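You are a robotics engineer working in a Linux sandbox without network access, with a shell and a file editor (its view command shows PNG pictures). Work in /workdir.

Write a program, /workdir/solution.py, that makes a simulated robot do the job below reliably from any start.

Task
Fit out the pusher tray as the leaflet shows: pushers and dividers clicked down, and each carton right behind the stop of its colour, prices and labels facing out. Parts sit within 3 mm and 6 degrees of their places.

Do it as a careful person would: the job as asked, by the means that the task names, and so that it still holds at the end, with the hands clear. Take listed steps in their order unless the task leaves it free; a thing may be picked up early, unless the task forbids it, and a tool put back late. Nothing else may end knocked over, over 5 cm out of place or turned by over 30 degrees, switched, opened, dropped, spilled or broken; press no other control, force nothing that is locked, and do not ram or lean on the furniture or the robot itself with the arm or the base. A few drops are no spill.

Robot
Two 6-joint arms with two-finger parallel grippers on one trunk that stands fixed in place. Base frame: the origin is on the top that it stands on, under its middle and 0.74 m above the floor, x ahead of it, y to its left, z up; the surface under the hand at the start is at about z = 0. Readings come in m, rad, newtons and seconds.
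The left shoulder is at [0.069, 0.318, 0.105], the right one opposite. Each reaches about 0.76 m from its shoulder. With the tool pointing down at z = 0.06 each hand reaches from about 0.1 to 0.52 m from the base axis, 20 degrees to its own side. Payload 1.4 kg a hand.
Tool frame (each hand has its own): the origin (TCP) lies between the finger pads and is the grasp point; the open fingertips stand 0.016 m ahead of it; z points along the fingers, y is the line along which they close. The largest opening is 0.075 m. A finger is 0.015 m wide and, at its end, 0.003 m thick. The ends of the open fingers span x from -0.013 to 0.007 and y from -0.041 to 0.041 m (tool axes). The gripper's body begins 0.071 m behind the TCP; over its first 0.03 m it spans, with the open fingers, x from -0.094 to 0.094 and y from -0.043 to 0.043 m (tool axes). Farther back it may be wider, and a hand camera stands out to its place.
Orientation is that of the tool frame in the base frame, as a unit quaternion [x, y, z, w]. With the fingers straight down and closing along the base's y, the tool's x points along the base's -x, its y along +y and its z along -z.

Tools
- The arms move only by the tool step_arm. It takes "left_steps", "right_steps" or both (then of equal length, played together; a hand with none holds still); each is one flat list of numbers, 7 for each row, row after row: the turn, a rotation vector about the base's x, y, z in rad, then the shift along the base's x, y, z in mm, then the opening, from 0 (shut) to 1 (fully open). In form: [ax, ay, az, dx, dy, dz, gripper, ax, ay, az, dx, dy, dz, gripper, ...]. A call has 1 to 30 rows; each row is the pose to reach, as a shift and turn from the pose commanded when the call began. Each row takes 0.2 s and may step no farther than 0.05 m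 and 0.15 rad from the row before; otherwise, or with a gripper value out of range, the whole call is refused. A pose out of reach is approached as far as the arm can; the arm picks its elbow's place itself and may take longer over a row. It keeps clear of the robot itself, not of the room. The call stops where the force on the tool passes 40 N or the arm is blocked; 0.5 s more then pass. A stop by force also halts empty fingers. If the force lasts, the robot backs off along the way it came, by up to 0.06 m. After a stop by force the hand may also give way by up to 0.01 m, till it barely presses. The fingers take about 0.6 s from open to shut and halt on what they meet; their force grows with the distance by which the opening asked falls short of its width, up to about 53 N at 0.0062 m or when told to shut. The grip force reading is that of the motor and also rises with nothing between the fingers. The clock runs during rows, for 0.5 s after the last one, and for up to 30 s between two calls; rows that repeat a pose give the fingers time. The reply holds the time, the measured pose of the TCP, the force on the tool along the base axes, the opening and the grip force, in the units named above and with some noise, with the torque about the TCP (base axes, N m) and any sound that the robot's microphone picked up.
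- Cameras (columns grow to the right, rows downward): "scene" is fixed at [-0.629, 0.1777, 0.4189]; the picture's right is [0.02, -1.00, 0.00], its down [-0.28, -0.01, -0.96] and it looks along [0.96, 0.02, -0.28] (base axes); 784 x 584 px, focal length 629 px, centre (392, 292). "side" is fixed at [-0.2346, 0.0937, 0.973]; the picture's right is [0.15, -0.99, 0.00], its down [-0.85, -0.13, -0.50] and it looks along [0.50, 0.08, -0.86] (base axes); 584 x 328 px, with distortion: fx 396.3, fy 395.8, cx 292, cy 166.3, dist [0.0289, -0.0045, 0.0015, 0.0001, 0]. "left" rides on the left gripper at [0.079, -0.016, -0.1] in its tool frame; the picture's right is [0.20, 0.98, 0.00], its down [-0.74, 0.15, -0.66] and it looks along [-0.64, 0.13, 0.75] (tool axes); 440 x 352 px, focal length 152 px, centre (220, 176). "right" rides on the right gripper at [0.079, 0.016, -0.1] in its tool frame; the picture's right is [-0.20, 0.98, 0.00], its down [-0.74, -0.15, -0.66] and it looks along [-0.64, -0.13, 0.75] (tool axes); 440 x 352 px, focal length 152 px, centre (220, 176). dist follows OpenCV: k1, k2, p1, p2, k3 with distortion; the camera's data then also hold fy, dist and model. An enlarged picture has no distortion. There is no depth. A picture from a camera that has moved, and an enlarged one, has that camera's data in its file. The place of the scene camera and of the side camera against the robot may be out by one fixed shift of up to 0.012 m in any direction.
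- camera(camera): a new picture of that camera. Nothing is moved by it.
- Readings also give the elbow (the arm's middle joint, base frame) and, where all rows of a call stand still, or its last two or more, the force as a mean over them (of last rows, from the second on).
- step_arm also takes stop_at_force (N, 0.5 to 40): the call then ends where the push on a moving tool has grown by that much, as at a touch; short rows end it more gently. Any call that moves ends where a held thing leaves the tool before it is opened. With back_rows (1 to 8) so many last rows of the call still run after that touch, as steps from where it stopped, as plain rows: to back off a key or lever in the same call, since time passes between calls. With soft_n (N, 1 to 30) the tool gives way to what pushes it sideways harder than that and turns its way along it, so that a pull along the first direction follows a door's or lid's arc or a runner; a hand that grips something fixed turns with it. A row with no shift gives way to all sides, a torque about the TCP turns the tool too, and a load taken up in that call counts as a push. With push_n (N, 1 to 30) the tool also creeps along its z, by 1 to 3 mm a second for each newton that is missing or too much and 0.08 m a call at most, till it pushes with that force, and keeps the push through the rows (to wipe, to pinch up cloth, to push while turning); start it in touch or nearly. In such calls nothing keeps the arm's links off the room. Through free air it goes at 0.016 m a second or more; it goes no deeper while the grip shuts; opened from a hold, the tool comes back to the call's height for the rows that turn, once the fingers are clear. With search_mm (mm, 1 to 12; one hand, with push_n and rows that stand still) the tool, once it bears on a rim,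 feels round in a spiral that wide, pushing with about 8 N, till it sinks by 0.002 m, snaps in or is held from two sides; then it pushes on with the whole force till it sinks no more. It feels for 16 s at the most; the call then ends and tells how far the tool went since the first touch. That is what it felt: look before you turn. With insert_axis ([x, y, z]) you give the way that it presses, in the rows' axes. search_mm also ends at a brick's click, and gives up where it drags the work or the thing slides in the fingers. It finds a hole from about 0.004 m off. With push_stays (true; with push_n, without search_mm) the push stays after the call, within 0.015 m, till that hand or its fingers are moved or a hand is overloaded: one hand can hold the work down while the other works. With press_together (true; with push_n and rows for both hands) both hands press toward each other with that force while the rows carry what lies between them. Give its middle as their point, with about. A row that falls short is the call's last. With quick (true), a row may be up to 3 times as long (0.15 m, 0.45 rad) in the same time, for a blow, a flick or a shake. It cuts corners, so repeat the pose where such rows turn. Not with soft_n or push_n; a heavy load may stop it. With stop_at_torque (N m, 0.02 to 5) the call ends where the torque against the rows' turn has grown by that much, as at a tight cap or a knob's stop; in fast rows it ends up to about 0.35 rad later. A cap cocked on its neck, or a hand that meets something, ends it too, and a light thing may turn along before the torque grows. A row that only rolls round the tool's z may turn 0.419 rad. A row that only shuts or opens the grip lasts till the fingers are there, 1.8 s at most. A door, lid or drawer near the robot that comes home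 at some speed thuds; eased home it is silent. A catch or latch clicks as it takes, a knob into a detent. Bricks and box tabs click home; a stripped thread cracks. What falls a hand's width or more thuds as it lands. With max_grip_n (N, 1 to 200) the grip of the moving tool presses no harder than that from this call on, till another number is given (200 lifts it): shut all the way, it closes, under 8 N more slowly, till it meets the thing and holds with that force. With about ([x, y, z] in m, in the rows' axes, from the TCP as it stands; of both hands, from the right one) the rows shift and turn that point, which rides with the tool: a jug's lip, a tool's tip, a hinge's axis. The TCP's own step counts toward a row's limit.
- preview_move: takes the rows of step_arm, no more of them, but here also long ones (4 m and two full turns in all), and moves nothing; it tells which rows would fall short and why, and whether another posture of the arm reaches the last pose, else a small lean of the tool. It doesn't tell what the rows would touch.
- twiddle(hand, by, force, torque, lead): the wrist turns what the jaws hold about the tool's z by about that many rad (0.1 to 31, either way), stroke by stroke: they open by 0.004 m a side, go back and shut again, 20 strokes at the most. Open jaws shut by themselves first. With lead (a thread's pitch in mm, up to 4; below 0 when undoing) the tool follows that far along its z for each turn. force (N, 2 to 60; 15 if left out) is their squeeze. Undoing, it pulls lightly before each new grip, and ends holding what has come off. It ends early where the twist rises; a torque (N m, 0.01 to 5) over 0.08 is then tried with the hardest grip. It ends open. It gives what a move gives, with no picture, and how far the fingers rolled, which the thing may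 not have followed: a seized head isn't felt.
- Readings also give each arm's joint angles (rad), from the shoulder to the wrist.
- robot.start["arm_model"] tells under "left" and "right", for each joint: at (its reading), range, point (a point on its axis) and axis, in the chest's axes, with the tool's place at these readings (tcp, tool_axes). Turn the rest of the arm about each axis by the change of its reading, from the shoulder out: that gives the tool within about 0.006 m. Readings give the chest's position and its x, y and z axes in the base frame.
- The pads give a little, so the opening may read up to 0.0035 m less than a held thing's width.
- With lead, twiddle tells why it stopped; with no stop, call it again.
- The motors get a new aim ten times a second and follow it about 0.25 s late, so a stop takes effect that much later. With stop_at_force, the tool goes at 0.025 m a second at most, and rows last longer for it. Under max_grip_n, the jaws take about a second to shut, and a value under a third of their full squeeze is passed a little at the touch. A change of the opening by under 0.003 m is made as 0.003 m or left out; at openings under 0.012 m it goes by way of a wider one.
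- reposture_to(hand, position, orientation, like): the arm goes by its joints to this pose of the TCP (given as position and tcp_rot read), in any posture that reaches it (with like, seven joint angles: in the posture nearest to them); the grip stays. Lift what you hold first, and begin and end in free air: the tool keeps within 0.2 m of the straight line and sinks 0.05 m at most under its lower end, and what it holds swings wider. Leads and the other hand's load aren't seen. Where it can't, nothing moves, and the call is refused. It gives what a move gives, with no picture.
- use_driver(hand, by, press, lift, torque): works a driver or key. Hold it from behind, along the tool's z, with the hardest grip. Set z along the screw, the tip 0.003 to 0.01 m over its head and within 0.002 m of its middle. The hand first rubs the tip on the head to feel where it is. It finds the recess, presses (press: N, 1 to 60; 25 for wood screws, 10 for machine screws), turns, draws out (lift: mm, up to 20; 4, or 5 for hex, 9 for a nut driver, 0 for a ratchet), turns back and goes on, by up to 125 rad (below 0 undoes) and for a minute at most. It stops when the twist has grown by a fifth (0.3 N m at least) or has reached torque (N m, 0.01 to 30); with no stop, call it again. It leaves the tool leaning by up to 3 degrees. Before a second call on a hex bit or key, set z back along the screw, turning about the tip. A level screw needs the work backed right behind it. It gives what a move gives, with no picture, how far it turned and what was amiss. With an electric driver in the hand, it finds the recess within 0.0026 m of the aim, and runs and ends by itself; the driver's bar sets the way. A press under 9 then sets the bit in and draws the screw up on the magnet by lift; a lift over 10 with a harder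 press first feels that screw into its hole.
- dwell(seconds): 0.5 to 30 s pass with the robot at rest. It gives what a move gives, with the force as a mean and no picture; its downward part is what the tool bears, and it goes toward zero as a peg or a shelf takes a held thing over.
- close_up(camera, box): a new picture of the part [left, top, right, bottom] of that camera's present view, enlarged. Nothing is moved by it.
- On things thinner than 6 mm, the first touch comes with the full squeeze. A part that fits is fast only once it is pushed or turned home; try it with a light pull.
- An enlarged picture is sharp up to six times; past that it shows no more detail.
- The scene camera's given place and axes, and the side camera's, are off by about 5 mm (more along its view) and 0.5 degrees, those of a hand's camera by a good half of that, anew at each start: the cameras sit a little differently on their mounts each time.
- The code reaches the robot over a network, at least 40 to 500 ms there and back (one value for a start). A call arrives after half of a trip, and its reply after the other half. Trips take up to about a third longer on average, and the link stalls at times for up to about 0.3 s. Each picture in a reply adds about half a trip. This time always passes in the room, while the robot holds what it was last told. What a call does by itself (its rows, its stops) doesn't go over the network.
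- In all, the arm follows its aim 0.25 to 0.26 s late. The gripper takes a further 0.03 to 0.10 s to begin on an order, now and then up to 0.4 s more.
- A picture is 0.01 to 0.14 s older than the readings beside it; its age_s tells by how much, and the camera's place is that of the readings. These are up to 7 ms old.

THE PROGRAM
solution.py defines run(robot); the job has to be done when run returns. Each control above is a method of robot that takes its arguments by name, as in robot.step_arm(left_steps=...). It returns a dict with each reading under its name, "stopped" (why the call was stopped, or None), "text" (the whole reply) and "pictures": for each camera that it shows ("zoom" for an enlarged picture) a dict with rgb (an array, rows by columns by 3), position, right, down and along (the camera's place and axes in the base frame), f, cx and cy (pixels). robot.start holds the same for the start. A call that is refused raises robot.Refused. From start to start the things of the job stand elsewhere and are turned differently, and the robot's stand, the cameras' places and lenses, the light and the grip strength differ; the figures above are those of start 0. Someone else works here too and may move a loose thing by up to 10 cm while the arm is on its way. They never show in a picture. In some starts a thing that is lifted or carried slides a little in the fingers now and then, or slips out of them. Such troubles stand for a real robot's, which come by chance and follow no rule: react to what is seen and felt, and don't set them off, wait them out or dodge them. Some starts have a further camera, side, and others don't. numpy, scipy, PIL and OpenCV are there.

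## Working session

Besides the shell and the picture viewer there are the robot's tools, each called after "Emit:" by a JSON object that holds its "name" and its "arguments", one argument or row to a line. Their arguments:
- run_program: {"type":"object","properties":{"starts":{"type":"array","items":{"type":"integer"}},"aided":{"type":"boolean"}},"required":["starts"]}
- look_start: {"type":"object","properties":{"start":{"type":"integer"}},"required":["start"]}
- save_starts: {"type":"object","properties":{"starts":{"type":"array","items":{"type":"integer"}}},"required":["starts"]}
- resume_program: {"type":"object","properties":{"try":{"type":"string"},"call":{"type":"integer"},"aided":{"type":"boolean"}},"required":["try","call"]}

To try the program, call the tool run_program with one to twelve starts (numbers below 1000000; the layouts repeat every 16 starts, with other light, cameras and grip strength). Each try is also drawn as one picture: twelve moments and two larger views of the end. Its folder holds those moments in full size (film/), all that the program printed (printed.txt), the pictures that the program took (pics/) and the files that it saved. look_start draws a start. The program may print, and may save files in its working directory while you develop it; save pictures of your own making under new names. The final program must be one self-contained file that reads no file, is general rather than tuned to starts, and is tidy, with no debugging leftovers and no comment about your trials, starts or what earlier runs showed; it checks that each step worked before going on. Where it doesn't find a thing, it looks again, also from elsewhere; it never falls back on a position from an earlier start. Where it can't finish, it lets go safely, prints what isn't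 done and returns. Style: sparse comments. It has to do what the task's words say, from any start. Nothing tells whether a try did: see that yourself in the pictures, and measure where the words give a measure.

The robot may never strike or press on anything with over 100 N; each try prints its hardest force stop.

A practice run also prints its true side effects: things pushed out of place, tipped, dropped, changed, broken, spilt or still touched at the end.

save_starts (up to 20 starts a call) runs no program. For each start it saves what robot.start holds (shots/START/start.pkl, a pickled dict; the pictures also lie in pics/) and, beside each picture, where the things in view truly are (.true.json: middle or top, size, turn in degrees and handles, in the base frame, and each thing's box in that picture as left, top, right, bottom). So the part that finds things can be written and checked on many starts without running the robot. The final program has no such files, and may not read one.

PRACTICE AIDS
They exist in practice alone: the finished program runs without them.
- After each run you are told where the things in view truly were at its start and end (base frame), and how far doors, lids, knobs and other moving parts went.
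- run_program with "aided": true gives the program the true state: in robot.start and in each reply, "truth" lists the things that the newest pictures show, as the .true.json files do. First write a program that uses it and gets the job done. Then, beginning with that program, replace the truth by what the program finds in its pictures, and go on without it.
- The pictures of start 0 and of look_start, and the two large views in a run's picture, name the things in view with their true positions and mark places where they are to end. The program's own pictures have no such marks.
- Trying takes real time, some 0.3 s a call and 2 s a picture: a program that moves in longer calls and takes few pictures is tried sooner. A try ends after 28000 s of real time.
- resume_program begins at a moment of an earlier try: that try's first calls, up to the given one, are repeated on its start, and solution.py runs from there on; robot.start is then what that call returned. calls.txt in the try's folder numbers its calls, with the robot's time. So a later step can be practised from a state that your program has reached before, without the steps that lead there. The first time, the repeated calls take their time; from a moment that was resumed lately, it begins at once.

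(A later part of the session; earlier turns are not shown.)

```bash
cd /workdir; python3 -c "
import json,glob,pickle
import numpy as np
for s in range(16):
    th={}
    for f in glob.glob(f'shots/{s}/pics/*.true.json'):
        for t in json.load(open(f))['things']:
            th[(t['name'],tuple(t.get('centre',t.get('top'))))]=t
    d=pickle.load(open(f'shots/{s}/start.pkl','rb'))
    print('==',s,list(d['pictures']),d['left_position'],d['right_position'], 'f',d['pictures']['left']['f'],d['pictures']['scene']['position'],d['pictures']['scene']['f'])
    out=[]
    for k,t in sorted(th.items()):
        if 'paddle' in k[0]: continue
        out.append('%s %s y%d%s'%(k[0].split()[0] if 'shelf' not in k[0] else k[0].split()[1][:4],','.join('%d'%round(1000*c) for c in k[1]),t['yaw'],(' TILT%s %s'%(t['tilt'],t['size']) if t['tilt'] else '')))
    print(' | '.join(out))
"
```

```text
== 0 ['scene', 'right', 'left', 'side'] [0.1881, 0.6313, 0.1127] [0.3083, -0.2927, 0.1248] f 152.2 [-0.629   0.1777  0.4189] 628.9
blue 406,471,34 y-116 | fish 65,117,48 y-157 | green 440,542,34 y-116 | hot 167,55,48 y-142 | pusher 256,-171,17 y-144 | pusher 275,-59,17 y-128 | pusher 299,27,17 y43 | red 373,401,34 y-116 | divi 548,233,26 y-145 | divi 579,287,26 y-131 | divi 586,341,26 y-137 | divi 661,371,26 y-149 | tray 368,171,13 y-138 | stew 187,228,48 y-158
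== 1 ['scene', 'right', 'left', 'side'] [0.1882, 0.6288, 0.1092] [0.3989, -0.2925, 0.123] f 152.2 [-0.7693 -1.1542  0.6382] 802.3
blue 251,593,34 y-95 | fish 107,142,48 y-149 | green 258,670,34 y-95 | hot 156,-62,48 y-83 | pusher 358,105,17 y-102 | pusher 480,287,17 y156 | pusher 513,-63,17 y-175 | red 244,515,34 y-95 | divi 409,444,26 y-91 | divi 424,507,26 y-81 | divi 487,562,26 y-85 | divi 508,613,26 y-84 | tray 293,296,13 y-96 | stew 189,134,48 y-72 | stop 251,593,12 y-95
== 2 ['scene', 'right', 'left', 'side'] [0.1888, 0.6297, 0.109] [0.3889, -0.2188, 0.123] f 152.2 [-0.5129 -0.0847  0.3576] 645.9
blue 407,480,34 y-136 | fish 133,176,48 y-118 | green 464,534,34 y-136 | hot 222,106,48 y-142 | pusher 230,-147,17 y-133 | pusher 313,-18,17 y-124 | pusher 358,65,17 y-133 | red 351,427,34 y-136 | divi 585,279,26 y-141 | divi 610,391,26 y-139 | divi 624,318,26 y-134 | divi 665,473,26 y-170 | tray 421,230,13 y-138 | stew 224,242,48 y-46
== 3 ['scene', 'right', 'left', 'side'] [0.3984, 0.2925, 0.118] [0.3077, -0.2929, 0.1251] f 152.2 [-0.5461 -0.0699  0.5694] 704.1
blue 458,405,34 y-155 | fish 89,106,48 y-164 | green 529,439,34 y-155 | hot 79,-127,48 y-107 | pusher 143,-71,17 y-137 | pusher 293,-263,17 y-115 | pusher 516,18,17 y120 | red 388,372,34 y-155 | divi 544,163,26 y-135 | divi 560,210,5 y43 TILT97 [0.014, 0.174, 0.052] | divi 656,190,26 y-136 | divi 661,313,26 y-146 | tray 383,105,13 y-132 | stew 187,146,48 y-110 | stop 458,405,12 y-155
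== 4 ['scene', 'right', 'left', 'side'] [0.1891, 0.6282, 0.1096] [0.3993, -0.2944, 0.123] f 152.2 [-0.5085  0.0187  0.539 ] 621.6
blue 413,449,34 y-150 | fish 156,182,48 y-166 | green 481,488,34 y-150 | hot 95,86,48 y-107 | pusher 257,-85,17 y-132 | pusher 347,-35,17 y-135 | pusher 412,4,17 y-134 | red 346,410,34 y-150 | divi 631,231,26 y-129 | divi 662,339,26 y-141 | divi 664,271,26 y-132 | divi 699,398,26 y-117 | tray 443,204,13 y-138 | stew 288,98,48 y-25
== 5 ['scene', 'right', 'left', 'side'] [0.1576, 0.537, 0.1287] [0.3988, -0.2924, 0.1231] f 152.2 [-0.3509  0.9042  0.4273] 643.1
blue 195,521,34 y-74 | fish 111,9,48 y-94 | green 173,596,34 y-74 | hot 222,25,48 y-60 | pusher 207,-130,17 y145 | pusher 359,15,17 y-90 | pusher 388,82,17 y-78 | red 216,446,34 y-74 | divi 368,445,26 y-88 | divi 370,400,26 y-90 | divi 378,492,26 y-87 | divi 479,541,26 y-89 | tray 242,254,13 y-97 | stew 83,163,48 y-20 | stop 195,521,12 y-74
== 6 ['scene', 'right', 'left', 'side'] [0.3989, 0.2925, 0.1154] [0.4, -0.2932, 0.1219] f 152.2 [-0.4644 -0.0799  0.4558] 613.9
blue 487,423,34 y-115 | fish 144,120,48 y-148 | green 521,493,34 y-115 | hot 105,51,48 y-167 | pusher 184,-56,17 y-164 | pusher 274,18,17 y-143 | pusher 511,28,17 y127 | red 453,352,34 y-115 | divi 554,207,26 y-148 | divi 621,249,26 y-136 | divi 630,291,26 y-134 | divi 693,359,26 y-110 | tray 387,143,13 y-130 | stew 215,220,48 y-116 | stop 487,423,12 y-115
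== 7 ['scene', 'right', 'left', 'side'] [0.3988, 0.2924, 0.1154] [0.4009, -0.2922, 0.1227] f 152.2 [ 0.1867 -0.818   0.3979] 802.3
blue 198,366,34 y-104 | fish 227,-147,48 y7 | green 217,442,34 y-104 | hot 239,-256,48 y-114 | pusher 360,-262,17 y-50 | pusher 427,-143,17 y-80 | pusher 441,-56,17 y-83 | red 180,291,34 y-104 | divi 363,258,26 y-89 | divi 390,312,26 y-91 | divi 409,436,26 y-77 | divi 479,358,26 y-84 | tray 342,104,13 y-93 | stew 158,14,48 y-125
== 8 ['scene', 'right', 'left', 'side'] [0.1571, 0.536, 0.1245] [0.3973, -0.2926, 0.126] f 152.2 [-0.4718 -0.4639  0.5674] 582.0
blue 157,567,34 y-59 | fish 129,75,48 y-160 | green 116,634,34 y-59 | hot 123,-55,48 y-116 | pusher 305,86,17 y-89 | pusher 359,146,17 y-85 | pusher 499,-50,17 y66 | red 197,500,34 y-59 | divi 349,546,26 y-92 | divi 352,451,26 y-90 | divi 360,507,26 y-93 | divi 441,618,26 y-82 | tray 273,305,13 y-90 | stew 208,146,48 y14 | stop 157,567,12 y-59
== 9 ['scene', 'right', 'left', 'side'] [0.3994, 0.2918, 0.1154] [0.4001, -0.2933, 0.1226] f 152.2 [-0.7436 -0.4735  0.43  ] 802.3
blue 430,449,34 y-139 | fish 205,20,48 y175 | green 489,500,34 y-139 | hot 144,-127,48 y-126 | pusher 256,-196,17 y8 | pusher 335,-98,17 y-138 | pusher 343,2,17 y-122 | red 372,398,34 y-139 | divi 588,208,26 y-136 | divi 615,233,26 y-135 | divi 647,277,5 y-131 TILT97 [0.014, 0.174, 0.052] | divi 722,311,26 y-124 | tray 395,185,13 y-141 | stew 237,119,48 y-45 | stop 430,449,12 y-139
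== 10 ['scene', 'right', 'left', 'side'] [0.4004, 0.2919, 0.1292] [0.3119, -0.2935, 0.1826] f 152.2 [-0.6804 -0.1912  0.48  ] 730.0
blue 396,377,34 y-125 | fish 10,-121,48 y-138 | green 441,441,34 y-125 | hot -111,-14,48 y-123 | pusher -167,-114,17 y-110 | pusher 136,-18,17 y50 | pusher 312,-18,17 y140 | red 352,313,34 y-125 | divi 359,196,26 y-135 | divi 449,211,26 y-134 | divi 474,233,26 y-135 | divi 545,305,26 y-150 | tray 240,121,13 y-137 | stew 29,140,48 y117 | stop 396,377,12 y-125
== 11 ['scene', 'right', 'left', 'side'] [0.1873, 0.6291, 0.1083] [0.3891, -0.2185, 0.1223] f 152.2 [-0.7644 -0.5034  0.5204] 802.3
blue 442,466,34 y-133 | fish 111,153,48 y-109 | green 495,523,34 y-133 | hot 37,105,48 y-160 | pusher 142,-143,17 y-59 | pusher 262,-27,17 y-148 | pusher 301,44,17 y-135 | red 388,409,34 y-133 | divi 511,285,26 y-132 | divi 567,281,26 y-135 | divi 591,326,26 y-142 | divi 658,404,26 y-126 | tray 391,171,13 y-133 | stew 165,63,48 y66
== 12 ['scene', 'right', 'left', 'side'] [0.1859, 0.5251, 0.1145] [0.3998, -0.2934, 0.1223] f 152.2 [-0.5248 -0.0695  0.3373] 647.6
blue 450,460,34 y-158 | fish 111,84,48 y-140 | green 522,489,34 y-158 | hot 209,-43,48 y-150 | pusher 238,211,17 y-40 | pusher 306,-215,17 y56 | pusher 350,-84,17 y-159 | red 378,430,34 y-158 | divi 562,214,5 y-136 TILT97 [0.014, 0.174, 0.052] | divi 615,233,26 y-135 | divi 621,299,26 y-146 | divi 662,415,26 y-141 | tray 410,135,13 y-131 | stew 243,45,48 y0
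== 13 ['scene', 'right', 'left', 'side'] [0.3999, 0.2916, 0.1137] [0.3994, -0.2925, 0.1222] f 152.2 [-0.3727  0.9214  0.4953] 773.6
blue 155,574,34 y-106 | fish 191,45,48 y-82 | green 177,649,34 y-106 | hot 93,24,48 y-101 | pusher 338,139,17 y-84 | pusher 363,70,17 y-96 | pusher 434,-101,17 y144 | red 134,499,34 y-106 | divi 325,546,26 y-88 | divi 355,615,26 y-76 | divi 365,506,26 y-88 | divi 367,452,26 y-97 | tray 276,300,13 y-95 | stew 152,123,48 y-16
== 14 ['scene', 'right', 'left', 'side'] [0.4005, 0.2929, 0.1146] [0.4003, -0.2928, 0.1227] f 152.2 [-0.5694  0.1597  0.3777] 585.8
blue 446,435,34 y-130 | fish 233,30,48 y-123 | green 497,494,34 y-130 | hot 60,76,48 y-131 | pusher 231,-187,17 y-95 | pusher 344,-40,17 y-127 | pusher 376,48,17 y54 | red 396,375,34 y-130 | divi 618,239,26 y-132 | divi 619,367,26 y-133 | divi 642,279,26 y-136 | divi 767,327,26 y-104 | tray 444,207,13 y-139 | stew 282,143,48 y-117 | stop 446,435,12 y-130
== 15 ['scene', 'right', 'left', 'side'] [0.4, 0.292, 0.1162] [0.4, -0.2929, 0.123] f 152.2 [-0.1241  0.0778  1.1398] 581.1
blue 164,590,34 y-91 | fish 74,133,48 y-113 | green 165,668,34 y-91 | hot 136,23,48 y-62 | leaflet 532,397,133 y-94 | pusher 333,64,17 y-88 | pusher 342,-94,17 y-151 | pusher 362,123,17 y-93 | red 163,512,34 y-91 | divi 295,654,26 y-69 | divi 302,451,26 y-96 | divi 307,510,26 y-97 | divi 309,564,26 y-92 | tray 226,307,13 y-93 | stew 183,140,48 y-87
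```

```bash
cd /workdir; python3 -c "
from PIL import Image
a=Image.open('shots/13/pics/000_scene.png').crop((0,120,460,584)).resize((1380,1392),Image.LANCZOS); a.save('v/a.png')
"
```

```text
(no output)
```

View /workdir/v/a.png

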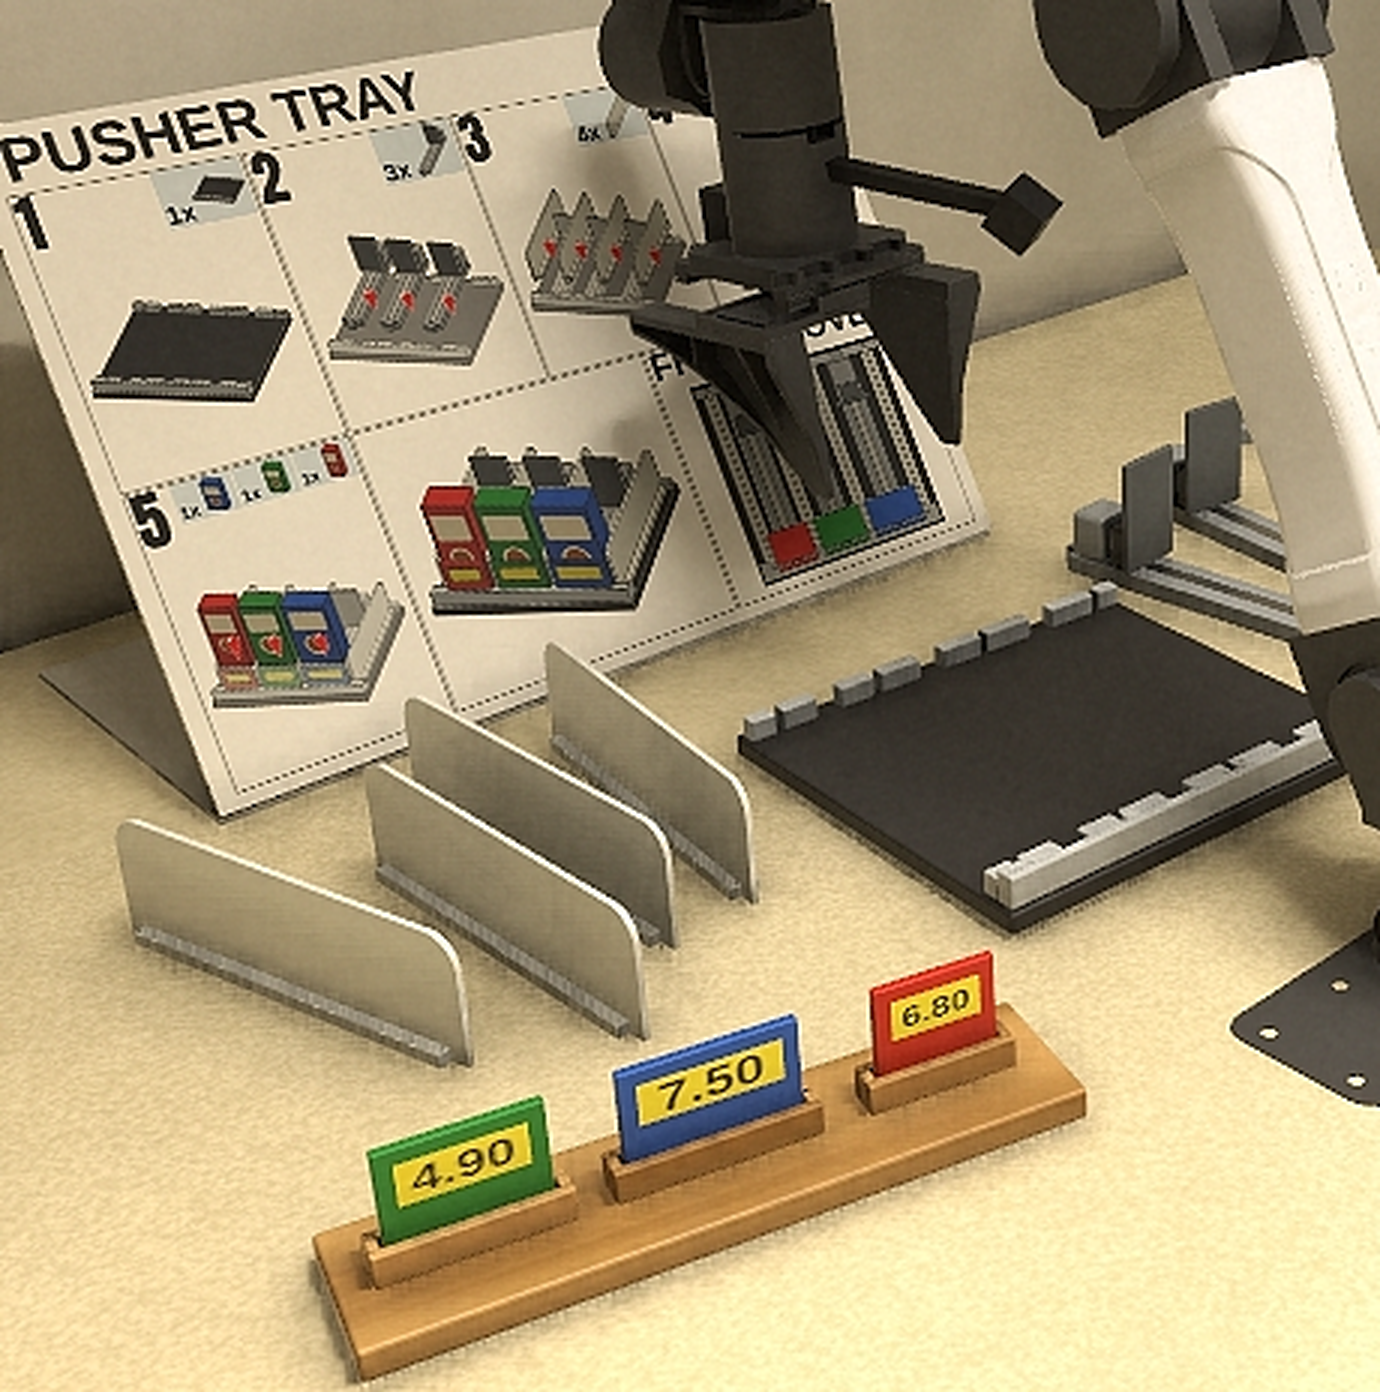

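View /workdir/runs/002_start1/pics/000_side.png

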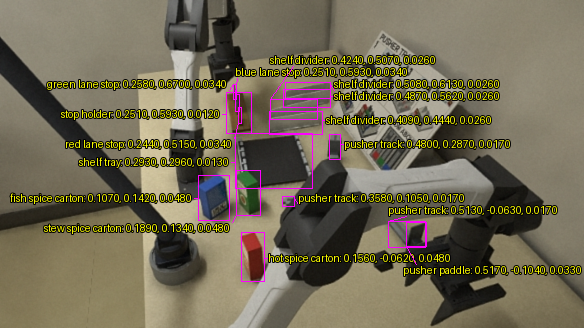

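```bash
cd /workdir; cat > solution.py <<'EOF'
import numpy as np, pickle
def proj(c,p):
    d=np.array(p)-c['position']; z=d@c['along']
    return c['cx']+c['f']*(d@c['right'])/z, c['cy']+c['f']*(d@c['down'])/z
def run(robot):
    print([a for a in dir(robot) if not a.startswith('_')])
    print(robot.start['truth'])
    c=robot.start['pictures']['scene']
    for t in robot.start['truth']:
        if t['name'] in('shelf tray','pusher track','shelf divider','blue lane stop','fish spice carton'):
            u,v=proj(c,t['centre']); 
            if not (0<u<784 and 0<v<584): continue
            r=110 if t['name']=='shelf tray' else 80
            try:
                o=robot.close_up(camera='scene',box=[int(max(0,u-r)),int(max(0,v-r*.75)),int(min(784,u+r)),int(min(584,v+r*.75))])
                print(t['name'],o['text'][-300:], {k:(v if k!='rgb' else v.shape) for k,v in o['pictures']['zoom'].items()})
            except robot.Refused as e: print(e)
EOF
```

```text
(no output)
```

Emit:
{"name": "run_program", "arguments": {
  "starts": [13,7],
  "aided": true
}}

```text
start 13: the program ran to its end; ended at 1 s after 10 calls; force stops 0; side effects: none; picture: runs/003_start13/film.png
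truly, at the start (base frame, m): shelf tray middle [0.276, 0.3, 0.013], turned -95.0 degrees; red lane stop middle [0.134, 0.499, 0.034], turned -106.0 degrees; hot spice carton middle [0.093, 0.024, 0.048], turned -101.0 degrees; green lane stop middle [0.177, 0.649, 0.034], turned -106.0 degrees; stew spice carton middle [0.152, 0.123, 0.048], turned -16.0 degrees; blue lane stop middle [0.155, 0.574, 0.034], turned -106.0 degrees; fish spice carton middle [0.191, 0.045, 0.048], turned -82.0 degrees; pusher track middle [0.338, 0.139, 0.017], turned -84.0 degrees; pusher track middle [0.363, 0.07, 0.017], turned -96.0 degrees; pusher track middle [0.434, -0.101, 0.017], turned 144.0 degrees; shelf divider middle [0.367, 0.452, 0.026], turned -97.0 degrees; shelf divider middle [0.365, 0.506, 0.026], turned -88.0 degrees; shelf divider middle [0.325, 0.546, 0.026], turned -88.0 degrees; shelf divider middle [0.355, 0.615, 0.026], turned -76.0 degrees; pusher paddle middle [0.379, 0.144, 0.033], slid to 0.0002 (shut 0.0, open 0.114); pusher paddle middle [0.409, -0.134, 0.033], slid to 0.0002 (shut 0.0, open 0.114)
truly, at the end (base frame, m): shelf tray middle [0.276, 0.3, 0.013], turned -95.0 degrees; red lane stop middle [0.134, 0.499, 0.034], turned -106.0 degrees; hot spice carton middle [0.093, 0.024, 0.048], turned -101.0 degrees; green lane stop middle [0.177, 0.649, 0.034], turned -106.0 degrees; stew spice carton middle [0.152, 0.123, 0.048], turned -16.0 degrees; blue lane stop middle [0.155, 0.574, 0.034], turned -106.0 degrees; fish spice carton middle [0.191, 0.045, 0.048], turned -82.0 degrees; pusher track middle [0.338, 0.139, 0.017], turned -84.0 degrees; pusher track middle [0.363, 0.07, 0.017], turned -96.0 degrees; pusher track middle [0.434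, -0.101, 0.017], turned 144.0 degrees; shelf divider middle [0.367, 0.452, 0.026], turned -97.0 degrees; shelf divider middle [0.365, 0.506, 0.026], turned -88.0 degrees; shelf divider middle [0.325, 0.546, 0.026], turned -88.0 degrees; shelf divider middle [0.355, 0.615, 0.026], turned -76.0 degrees; pusher paddle middle [0.379, 0.144, 0.033], slid to 0.0002 (shut 0.0, open 0.114); pusher paddle middle [0.409, -0.134, 0.033], slid to 0.0002 (shut 0.0, open 0.114)
truly, parts that move: pusher paddle slides from 0 (shut) to 114 (open) mm: 0.2 at the start, 0.2 to 0.2 on the way, 0.2 at the end
ition': array([-0.3727,  0.9214,  0.4953]), 'right': array([-0.7358, -0.6772,  0.    ]), 'down': array([-0.2675,  0.2906, -0.9187]), 'along': array([ 0.6222, -0.676 , -0.3949]), 'f': 3765.1, 'cx': -206.6, 'cy': 277.4, 'age_s': 0.036, 'rgb': (584, 784, 3)}
pusher track 4.87 times; it has an f, cx and cy of its own {'position': array([-0.3727,  0.9214,  0.4953]), 'right': array([-0.7358, -0.6772,  0.    ]), 'down': array([-0.2675,  0.2906, -0.9187]), 'along': array([ 0.6222, -0.676 , -0.3949]), 'f': 3765.1, 'cx': 372.5, 'cy': 223.9, 'age_s': 0.026, 'rgb': (584, 784, 3)}
pusher track 4.87 times; it has an f, cx and cy of its own {'position': array([-0.3727,  0.9214,  0.4953]), 'right': array([-0.7358, -0.6772,  0.    ]), 'down': array([-0.2675,  0.2906, -0.9187]), 'along': array([ 0.6222, -0.676 , -0.3949]), 'f': 3765.1, 'cx': 284.9, 'cy': 311.5, 'age_s': 0.026, 'rgb': (584, 784, 3)}
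pusher track 4.87 times; it has an f, cx and cy of its own {'position': array([-0.3727,  0.9214,  0.4953]), 'right': array([-0.7358, -0.6772,  0.    ]), 'down': array([-0.2675,  0.2906, -0.9187]), 'along': array([ 0.6222, -0.676 , -0.3949]), 'f': 3765.1, 'cx': 124.3, 'cy': 496.4, 'age_s': 0.049, 'rgb': (584, 784, 3)}
shelf divider 4.87 times; it has an f, cx and cy of its own {'position': array([-0.3727,  0.9214,  0.4953]), 'right': array([-0.7358, -0.6772,  0.    ]), 'down': array([-0.2675,  0.2906, -0.9187]), 'along': array([ 0.6222, -0.676 , -0.3949]), 'f': 3765.1, 'cx': 1277.7, 'cy': -82.7, 'age_s': 0.029, 'rgb': (584, 784, 3)}
shelf divider 4.87 times; it has an f, cx and cy of its own {'position': array([-0.3727,  0.9214,  0.4953]), 'right': array([-0.7358, -0.6772,  0.    ]), 'down': array([-0.2675,  0.2906, -0.9187]), 'along': array([ 0.6222, -0.676 , -0.3949]), 'f': 3765.1, 'cx': 1457.8, 'cy': -165.5, 'age_s': 0.019, 'rgb': (584, 784, 3)}
shelf divider 4.87 times; it has an f, cx and cy of its own {'position': array([-0.3727,  0.9214,  0.4953]), 'right': array([-0.7358, -0.6772,  0.    ]), 'down': array([-0.2675,  0.2906, -0.9187]), 'along': array([ 0.6222, -0.676 , -0.3949]), 'f': 3765.1, 'cx': 1511.3, 'cy': -287.1, 'age_s': 0.028, 'rgb': (584, 784, 3)}
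shelf divider 4.87 times; it has an f, cx and cy of its own {'position': array([-0.3727,  0.9214,  0.4953]), 'right': array([-0.7358, -0.6772,  0.    ]), 'down': array([-0.2675,  0.2906, -0.9187]), 'along': array([ 0.6222, -0.676 , -0.3949]), 'f': 3765.1, 'cx': 1856.9, 'cy': -360.1, 'age_s': 0.041, 'rgb': (584, 784, 3)}

start 7: the program ran to its end; ended at 1 s after 10 calls; force stops 0; side effects: none; picture: runs/003_start7/film.png
truly, at the start (base frame, m): shelf tray middle [0.342, 0.104, 0.013], turned -93.0 degrees; red lane stop middle [0.18, 0.291, 0.034], turned -104.0 degrees; hot spice carton middle [0.239, -0.256, 0.048], turned -114.0 degrees; green lane stop middle [0.217, 0.442, 0.034], turned -104.0 degrees; stew spice carton middle [0.158, 0.014, 0.048], turned -125.0 degrees; blue lane stop middle [0.198, 0.366, 0.034], turned -104.0 degrees; fish spice carton middle [0.227, -0.147, 0.048], turned 7.0 degrees; pusher track middle [0.441, -0.056, 0.017], turned -83.0 degrees; pusher track middle [0.427, -0.143, 0.017], turned -80.0 degrees; pusher track middle [0.36, -0.262, 0.017], turned -50.0 degrees; shelf divider middle [0.363, 0.258, 0.026], turned -89.0 degrees; shelf divider middle [0.39, 0.312, 0.026], turned -91.0 degrees; shelf divider middle [0.479, 0.358, 0.026], turned -84.0 degrees; shelf divider middle [0.409, 0.436, 0.026], turned -77.0 degrees; pusher paddle middle [0.391, -0.236, 0.033], slid to 0.0002 (shut 0.0, open 0.114); pusher paddle middle [0.467, -0.135, 0.033], slid to 0.0002 (shut 0.0, open 0.114)
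truly, at the end (base frame, m): shelf tray middle [0.342, 0.104, 0.013], turned -93.0 degrees; red lane stop middle [0.18, 0.291, 0.034], turned -104.0 degrees; hot spice carton middle [0.239, -0.256, 0.048], turned -114.0 degrees; green lane stop middle [0.217, 0.442, 0.034], turned -104.0 degrees; stew spice carton middle [0.158, 0.014, 0.048], turned -125.0 degrees; blue lane stop middle [0.198, 0.366, 0.034], turned -104.0 degrees; fish spice carton middle [0.227, -0.147, 0.048], turned 7.0 degrees; pusher track middle [0.441, -0.056, 0.017], turned -83.0 degrees; pusher track middle [0.427, -0.143, 0.017], turned -80.0 degrees; pusher track middle [0.36, -0.262, 0.017], turned -50.0 degrees; shelf divider middle [0.363, 0.258, 0.026], turned -89.0 degrees; shelf divider middle [0.39, 0.312, 0.026], turned -91.0 degrees; shelf divider middle [0.479, 0.358, 0.026], turned -84.0 degrees; shelf divider middle [0.409, 0.436, 0.026], turned -77.0 degrees; pusher paddle middle [0.391, -0.236, 0.033], slid to 0.0002 (shut 0.0, open 0.114); pusher paddle middle [0.467, -0.135, 0.033], slid to 0.0002 (shut 0.0, open 0.114)
truly, parts that move: pusher paddle slides from 0 (shut) to 114 (open) mm: 0.2 at the start, 0.2 to 0.2 on the way, 0.2 at the end
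sition': array([ 0.1867, -0.818 ,  0.3979]), 'right': array([ 0.998 , -0.0626,  0.    ]), 'down': array([-0.0217, -0.3453, -0.9382]), 'along': array([ 0.0587,  0.9364, -0.346 ]), 'f': 3904.3, 'cx': 401.7, 'cy': -204.4, 'age_s': 0.044, 'rgb': (584, 784, 3)}
pusher track 4.87 times; it has an f, cx and cy of its own {'position': array([ 0.1867, -0.818 ,  0.3979]), 'right': array([ 0.998 , -0.0626,  0.    ]), 'down': array([-0.0217, -0.3453, -0.9382]), 'along': array([ 0.0587,  0.9364, -0.346 ]), 'f': 3904.3, 'cx': -542.4, 'cy': -107.1, 'age_s': 0.021, 'rgb': (584, 784, 3)}
pusher track 4.87 times; it has an f, cx and cy of its own {'position': array([ 0.1867, -0.818 ,  0.3979]), 'right': array([ 0.998 , -0.0626,  0.    ]), 'down': array([-0.0217, -0.3453, -0.9382]), 'along': array([ 0.0587,  0.9364, -0.346 ]), 'f': 3904.3, 'cx': -595.9, 'cy': -301.7, 'age_s': 0.021, 'rgb': (584, 784, 3)}
pusher track 4.87 times; it has an f, cx and cy of its own {'position': array([ 0.1867, -0.818 ,  0.3979]), 'right': array([ 0.998 , -0.0626,  0.    ]), 'down': array([-0.0217, -0.3453, -0.9382]), 'along': array([ 0.0587,  0.9364, -0.346 ]), 'f': 3904.3, 'cx': -420.7, 'cy': -657.0, 'age_s': 0.022, 'rgb': (584, 784, 3)}
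shelf divider 4.87 times; it has an f, cx and cy of its own {'position': array([ 0.1867, -0.818 ,  0.3979]), 'right': array([ 0.998 , -0.0626,  0.    ]), 'down': array([-0.0217, -0.3453, -0.9382]), 'along': array([ 0.0587,  0.9364, -0.346 ]), 'f': 3904.3, 'cx': 27.0, 'cy': 384.5, 'age_s': 0.032, 'rgb': (584, 784, 3)}
shelf divider 4.87 times; it has an f, cx and cy of its own {'position': array([ 0.1867, -0.818 ,  0.3979]), 'right': array([ 0.998 , -0.0626,  0.    ]), 'down': array([-0.0217, -0.3453, -0.9382]), 'along': array([ 0.0587,  0.9364, -0.346 ]), 'f': 3904.3, 'cx': -36.3, 'cy': 442.9, 'age_s': 0.042, 'rgb': (584, 784, 3)}
shelf divider 4.87 times; it has an f, cx and cy of its own {'position': array([ 0.1867, -0.818 ,  0.3979]), 'right': array([ 0.998 , -0.0626,  0.    ]), 'down': array([-0.0217, -0.3453, -0.9382]), 'along': array([ 0.0587,  0.9364, -0.346 ]), 'f': 3904.3, 'cx': -289.3, 'cy': 491.5, 'age_s': 0.042, 'rgb': (584, 784, 3)}
shelf divider 4.87 times; it has an f, cx and cy of its own {'position': array([ 0.1867, -0.818 ,  0.3979]), 'right': array([ 0.998 , -0.0626,  0.    ]), 'down': array([-0.0217, -0.3453, -0.9382]), 'along': array([ 0.0587,  0.9364, -0.346 ]), 'f': 3904.3, 'cx': -31.4, 'cy': 559.7, 'age_s': 0.019, 'rgb': (584, 784, 3)}
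```

```bash
cd /workdir; ls runs/003_start13 runs/003_start13/pics; head -c 3500 runs/003_start13/printed.txt; python3 -c "
from PIL import Image
import glob
f=sorted(glob.glob('runs/003_start13/pics/*zoom*.png')); print(f)
g=sorted(glob.glob('runs/003_start7/pics/*zoom*.png')); print(g)
im=Image.new('RGB',(784*2,584*2))
for i,x in enumerate([f[0],f[3],f[6],f[1]]): im.paste(Image.open(x),((i%2)*784,(i//2)*584))
im.save('v/a.png')
for i,x in enumerate([g[0],g[4],g[5],g[6]]): im.paste(Image.open(x),((i%2)*784,(i//2)*584))
im.save('v/b.png')
"
```

```text
runs/003_start13:
calls.txt
film
film.png
pics
printed.txt
solution.py

runs/003_start13/pics:
000_left.json
000_left.png
000_right.json
000_right.png
000_scene.json
000_scene.png
000_side.json
000_side.png
001_zoom.json
001_zoom.png
002_zoom.json
002_zoom.png
003_zoom.json
003_zoom.png
004_zoom.json
004_zoom.png
005_zoom.json
005_zoom.png
006_zoom.json
006_zoom.png
007_zoom.json
007_zoom.png
008_zoom.json
008_zoom.png
009_zoom.json
009_zoom.png
010_zoom.json
010_zoom.png
['Refused', 'start']
[{'name': 'shelf tray', 'centre': [0.276, 0.3, 0.013], 'size': [0.212, 0.192, 0.026], 'yaw': -95.0, 'tilt': 0, 'foot_top_z': [0.0, 0.026]}, {'name': 'red lane stop', 'centre': [0.134, 0.499, 0.034], 'size': [0.044, 0.004, 0.044], 'yaw': -106.0, 'tilt': 0, 'foot_top_z': [0.012, 0.056]}, {'name': 'hot spice carton', 'centre': [0.093, 0.024, 0.048], 'size': [0.044, 0.03, 0.096], 'yaw': -101.0, 'tilt': 0, 'foot_top_z': [0.0, 0.096]}, {'name': 'green lane stop', 'centre': [0.177, 0.649, 0.034], 'size': [0.052, 0.004, 0.044], 'yaw': -106.0, 'tilt': 0, 'foot_top_z': [0.012, 0.056]}, {'name': 'stew spice carton', 'centre': [0.152, 0.123, 0.048], 'size': [0.052, 0.03, 0.096], 'yaw': -16.0, 'tilt': 0, 'foot_top_z': [0.0, 0.096]}, {'name': 'blue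 lane stop', 'centre': [0.155, 0.574, 0.034], 'size': [0.06, 0.004, 0.044], 'yaw': -106.0, 'tilt': 0, 'foot_top_z': [0.012, 0.056]}, {'name': 'fish spice carton', 'centre': [0.191, 0.045, 0.048], 'size': [0.06, 0.03, 0.096], 'yaw': -82.0, 'tilt': 0, 'foot_top_z': [0.0, 0.096]}, {'name': 'pusher track', 'centre': [0.338, 0.139, 0.017], 'size': [0.028, 0.174, 0.034], 'yaw': -84.0, 'tilt': 0, 'foot_top_z': [0.0, 0.034]}, {'name': 'pusher track', 'centre': [0.363, 0.07, 0.017], 'size': [0.028, 0.174, 0.034], 'yaw': -96.0, 'tilt': 0, 'foot_top_z': [0.0, 0.034]}, {'name': 'pusher track', 'centre': [0.434, -0.101, 0.017], 'size': [0.028, 0.174, 0.034], 'yaw': 144.0, 'tilt': 0, 'foot_top_z': [0.0, 0.034]}, {'name': 'shelf divider', 'centre': [0.367, 0.452, 0.026], 'size': [0.014, 0.174, 0.052], 'yaw': -97.0, 'tilt': 0, 'foot_top_z': [0.0, 0.052]}, {'name': 'shelf divider', 'centre': [0.365, 0.506, 0.026], 'size': [0.014, 0.174, 0.052], 'yaw': -88.0, 'tilt': 0, 'foot_top_z': [0.0, 0.052]}, {'name': 'shelf divider', 'centre': [0.325, 0.546, 0.026], 'size': [0.014, 0.174, 0.052], 'yaw': -88.0, 'tilt': 0, 'foot_top_z': [0.0, 0.052]}, {'name': 'shelf divider', 'centre': [0.355, 0.615, 0.026], 'size': [0.014, 0.174, 0.052], 'yaw': -76.0, 'tilt': 0, 'foot_top_z': [0.0, 0.052]}, {'name': 'pusher paddle', 'centre': [0.379, 0.144, 0.033], 'moves': 'slides', 'axis': [-0.99, -0.1, 0.0], 'now': 0.0002, 'shut_open': [0.0, 0.114]}, {'name': 'pusher paddle', 'centre': [0.409, -0.134, 0.033], 'moves': 'slides', 'axis': [0.59, 0.81, 0.0], 'now': 0.0002, 'shut_open': [0.0, 0.114]}]
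shelf tray 3.54 times; it has an f, cx and cy of its own {'position': array([-0.3727,  0.9214,  0.4953]), 'right': array([-0.7358, -0.6772,  0.    ]), 'down': array([-0.2675,  0.2906, -0.9187]), 'along': array([ 0.6222, -0.676 , -0.3949]), 'f': 2738.2, 'cx': 547.7, 'cy': 53.1, 'age_s': 0.047, 'rgb': (584, 784, 3)}
blue lane stop 4.87 times; it has an f, cx and cy of its own {'position': array([-0.3727,  0.9214,  0.4953]), 'right': array([-0.7358, -0.6772,  0.    ]), 'down': array([-0.2675,  0.2906, -0.9187]), 'along': array([ 0.6222, -0.676 , -0.3949]), 'f': 3765.1, 'cx': 1165.8, 'cy': -622.9, 'age_s': 0.037, 'rgb': (584, 784, 3)}
fish spice carton 4.87 times; it has an f, cx and cy of its own {'position': array([-0.3727,  0.9214,  0.4953]), 'right': array([-0.7358, -0.6772,  0.    ]), 'down': array([-0.2675,  0.2906, -0.9187]), 'along': array([ 0.6222, -0.676 , -0.3949]), 'f': 3765.1, 'cx': -206.6, 'cy': 277.4, 'age_s': 0.036, 'rgb': (584, 784, 3)}
pusher track 4.87 times; it has an f, cx and cy of its own {'position': array([-0.3727,  0.9214,  0.4953]), 'right': array([-0.7358, -0.6772,  0.    ]), 'down': array([-0.2675,  0.2906, -0.['runs/003_start13/pics/001_zoom.png', 'runs/003_start13/pics/002_zoom.png', 'runs/003_start13/pics/003_zoom.png', 'runs/003_start13/pics/004_zoom.png', 'runs/003_start13/pics/005_zoom.png', 'runs/003_start13/pics/006_zoom.png', 'runs/003_start13/pics/007_zoom.png', 'runs/003_start13/pics/008_zoom.png', 'runs/003_start13/pics/009_zoom.png', 'runs/003_start13/pics/010_zoom.png']
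['runs/003_start7/pics/001_zoom.png', 'runs/003_start7/pics/002_zoom.png', 'runs/003_start7/pics/003_zoom.png', 'runs/003_start7/pics/004_zoom.png', 'runs/003_start7/pics/005_zoom.png', 'runs/003_start7/pics/006_zoom.png', 'runs/003_start7/pics/007_zoom.png', 'runs/003_start7/pics/008_zoom.png', 'runs/003_start7/pics/009_zoom.png', 'runs/003_start7/pics/010_zoom.png']
```

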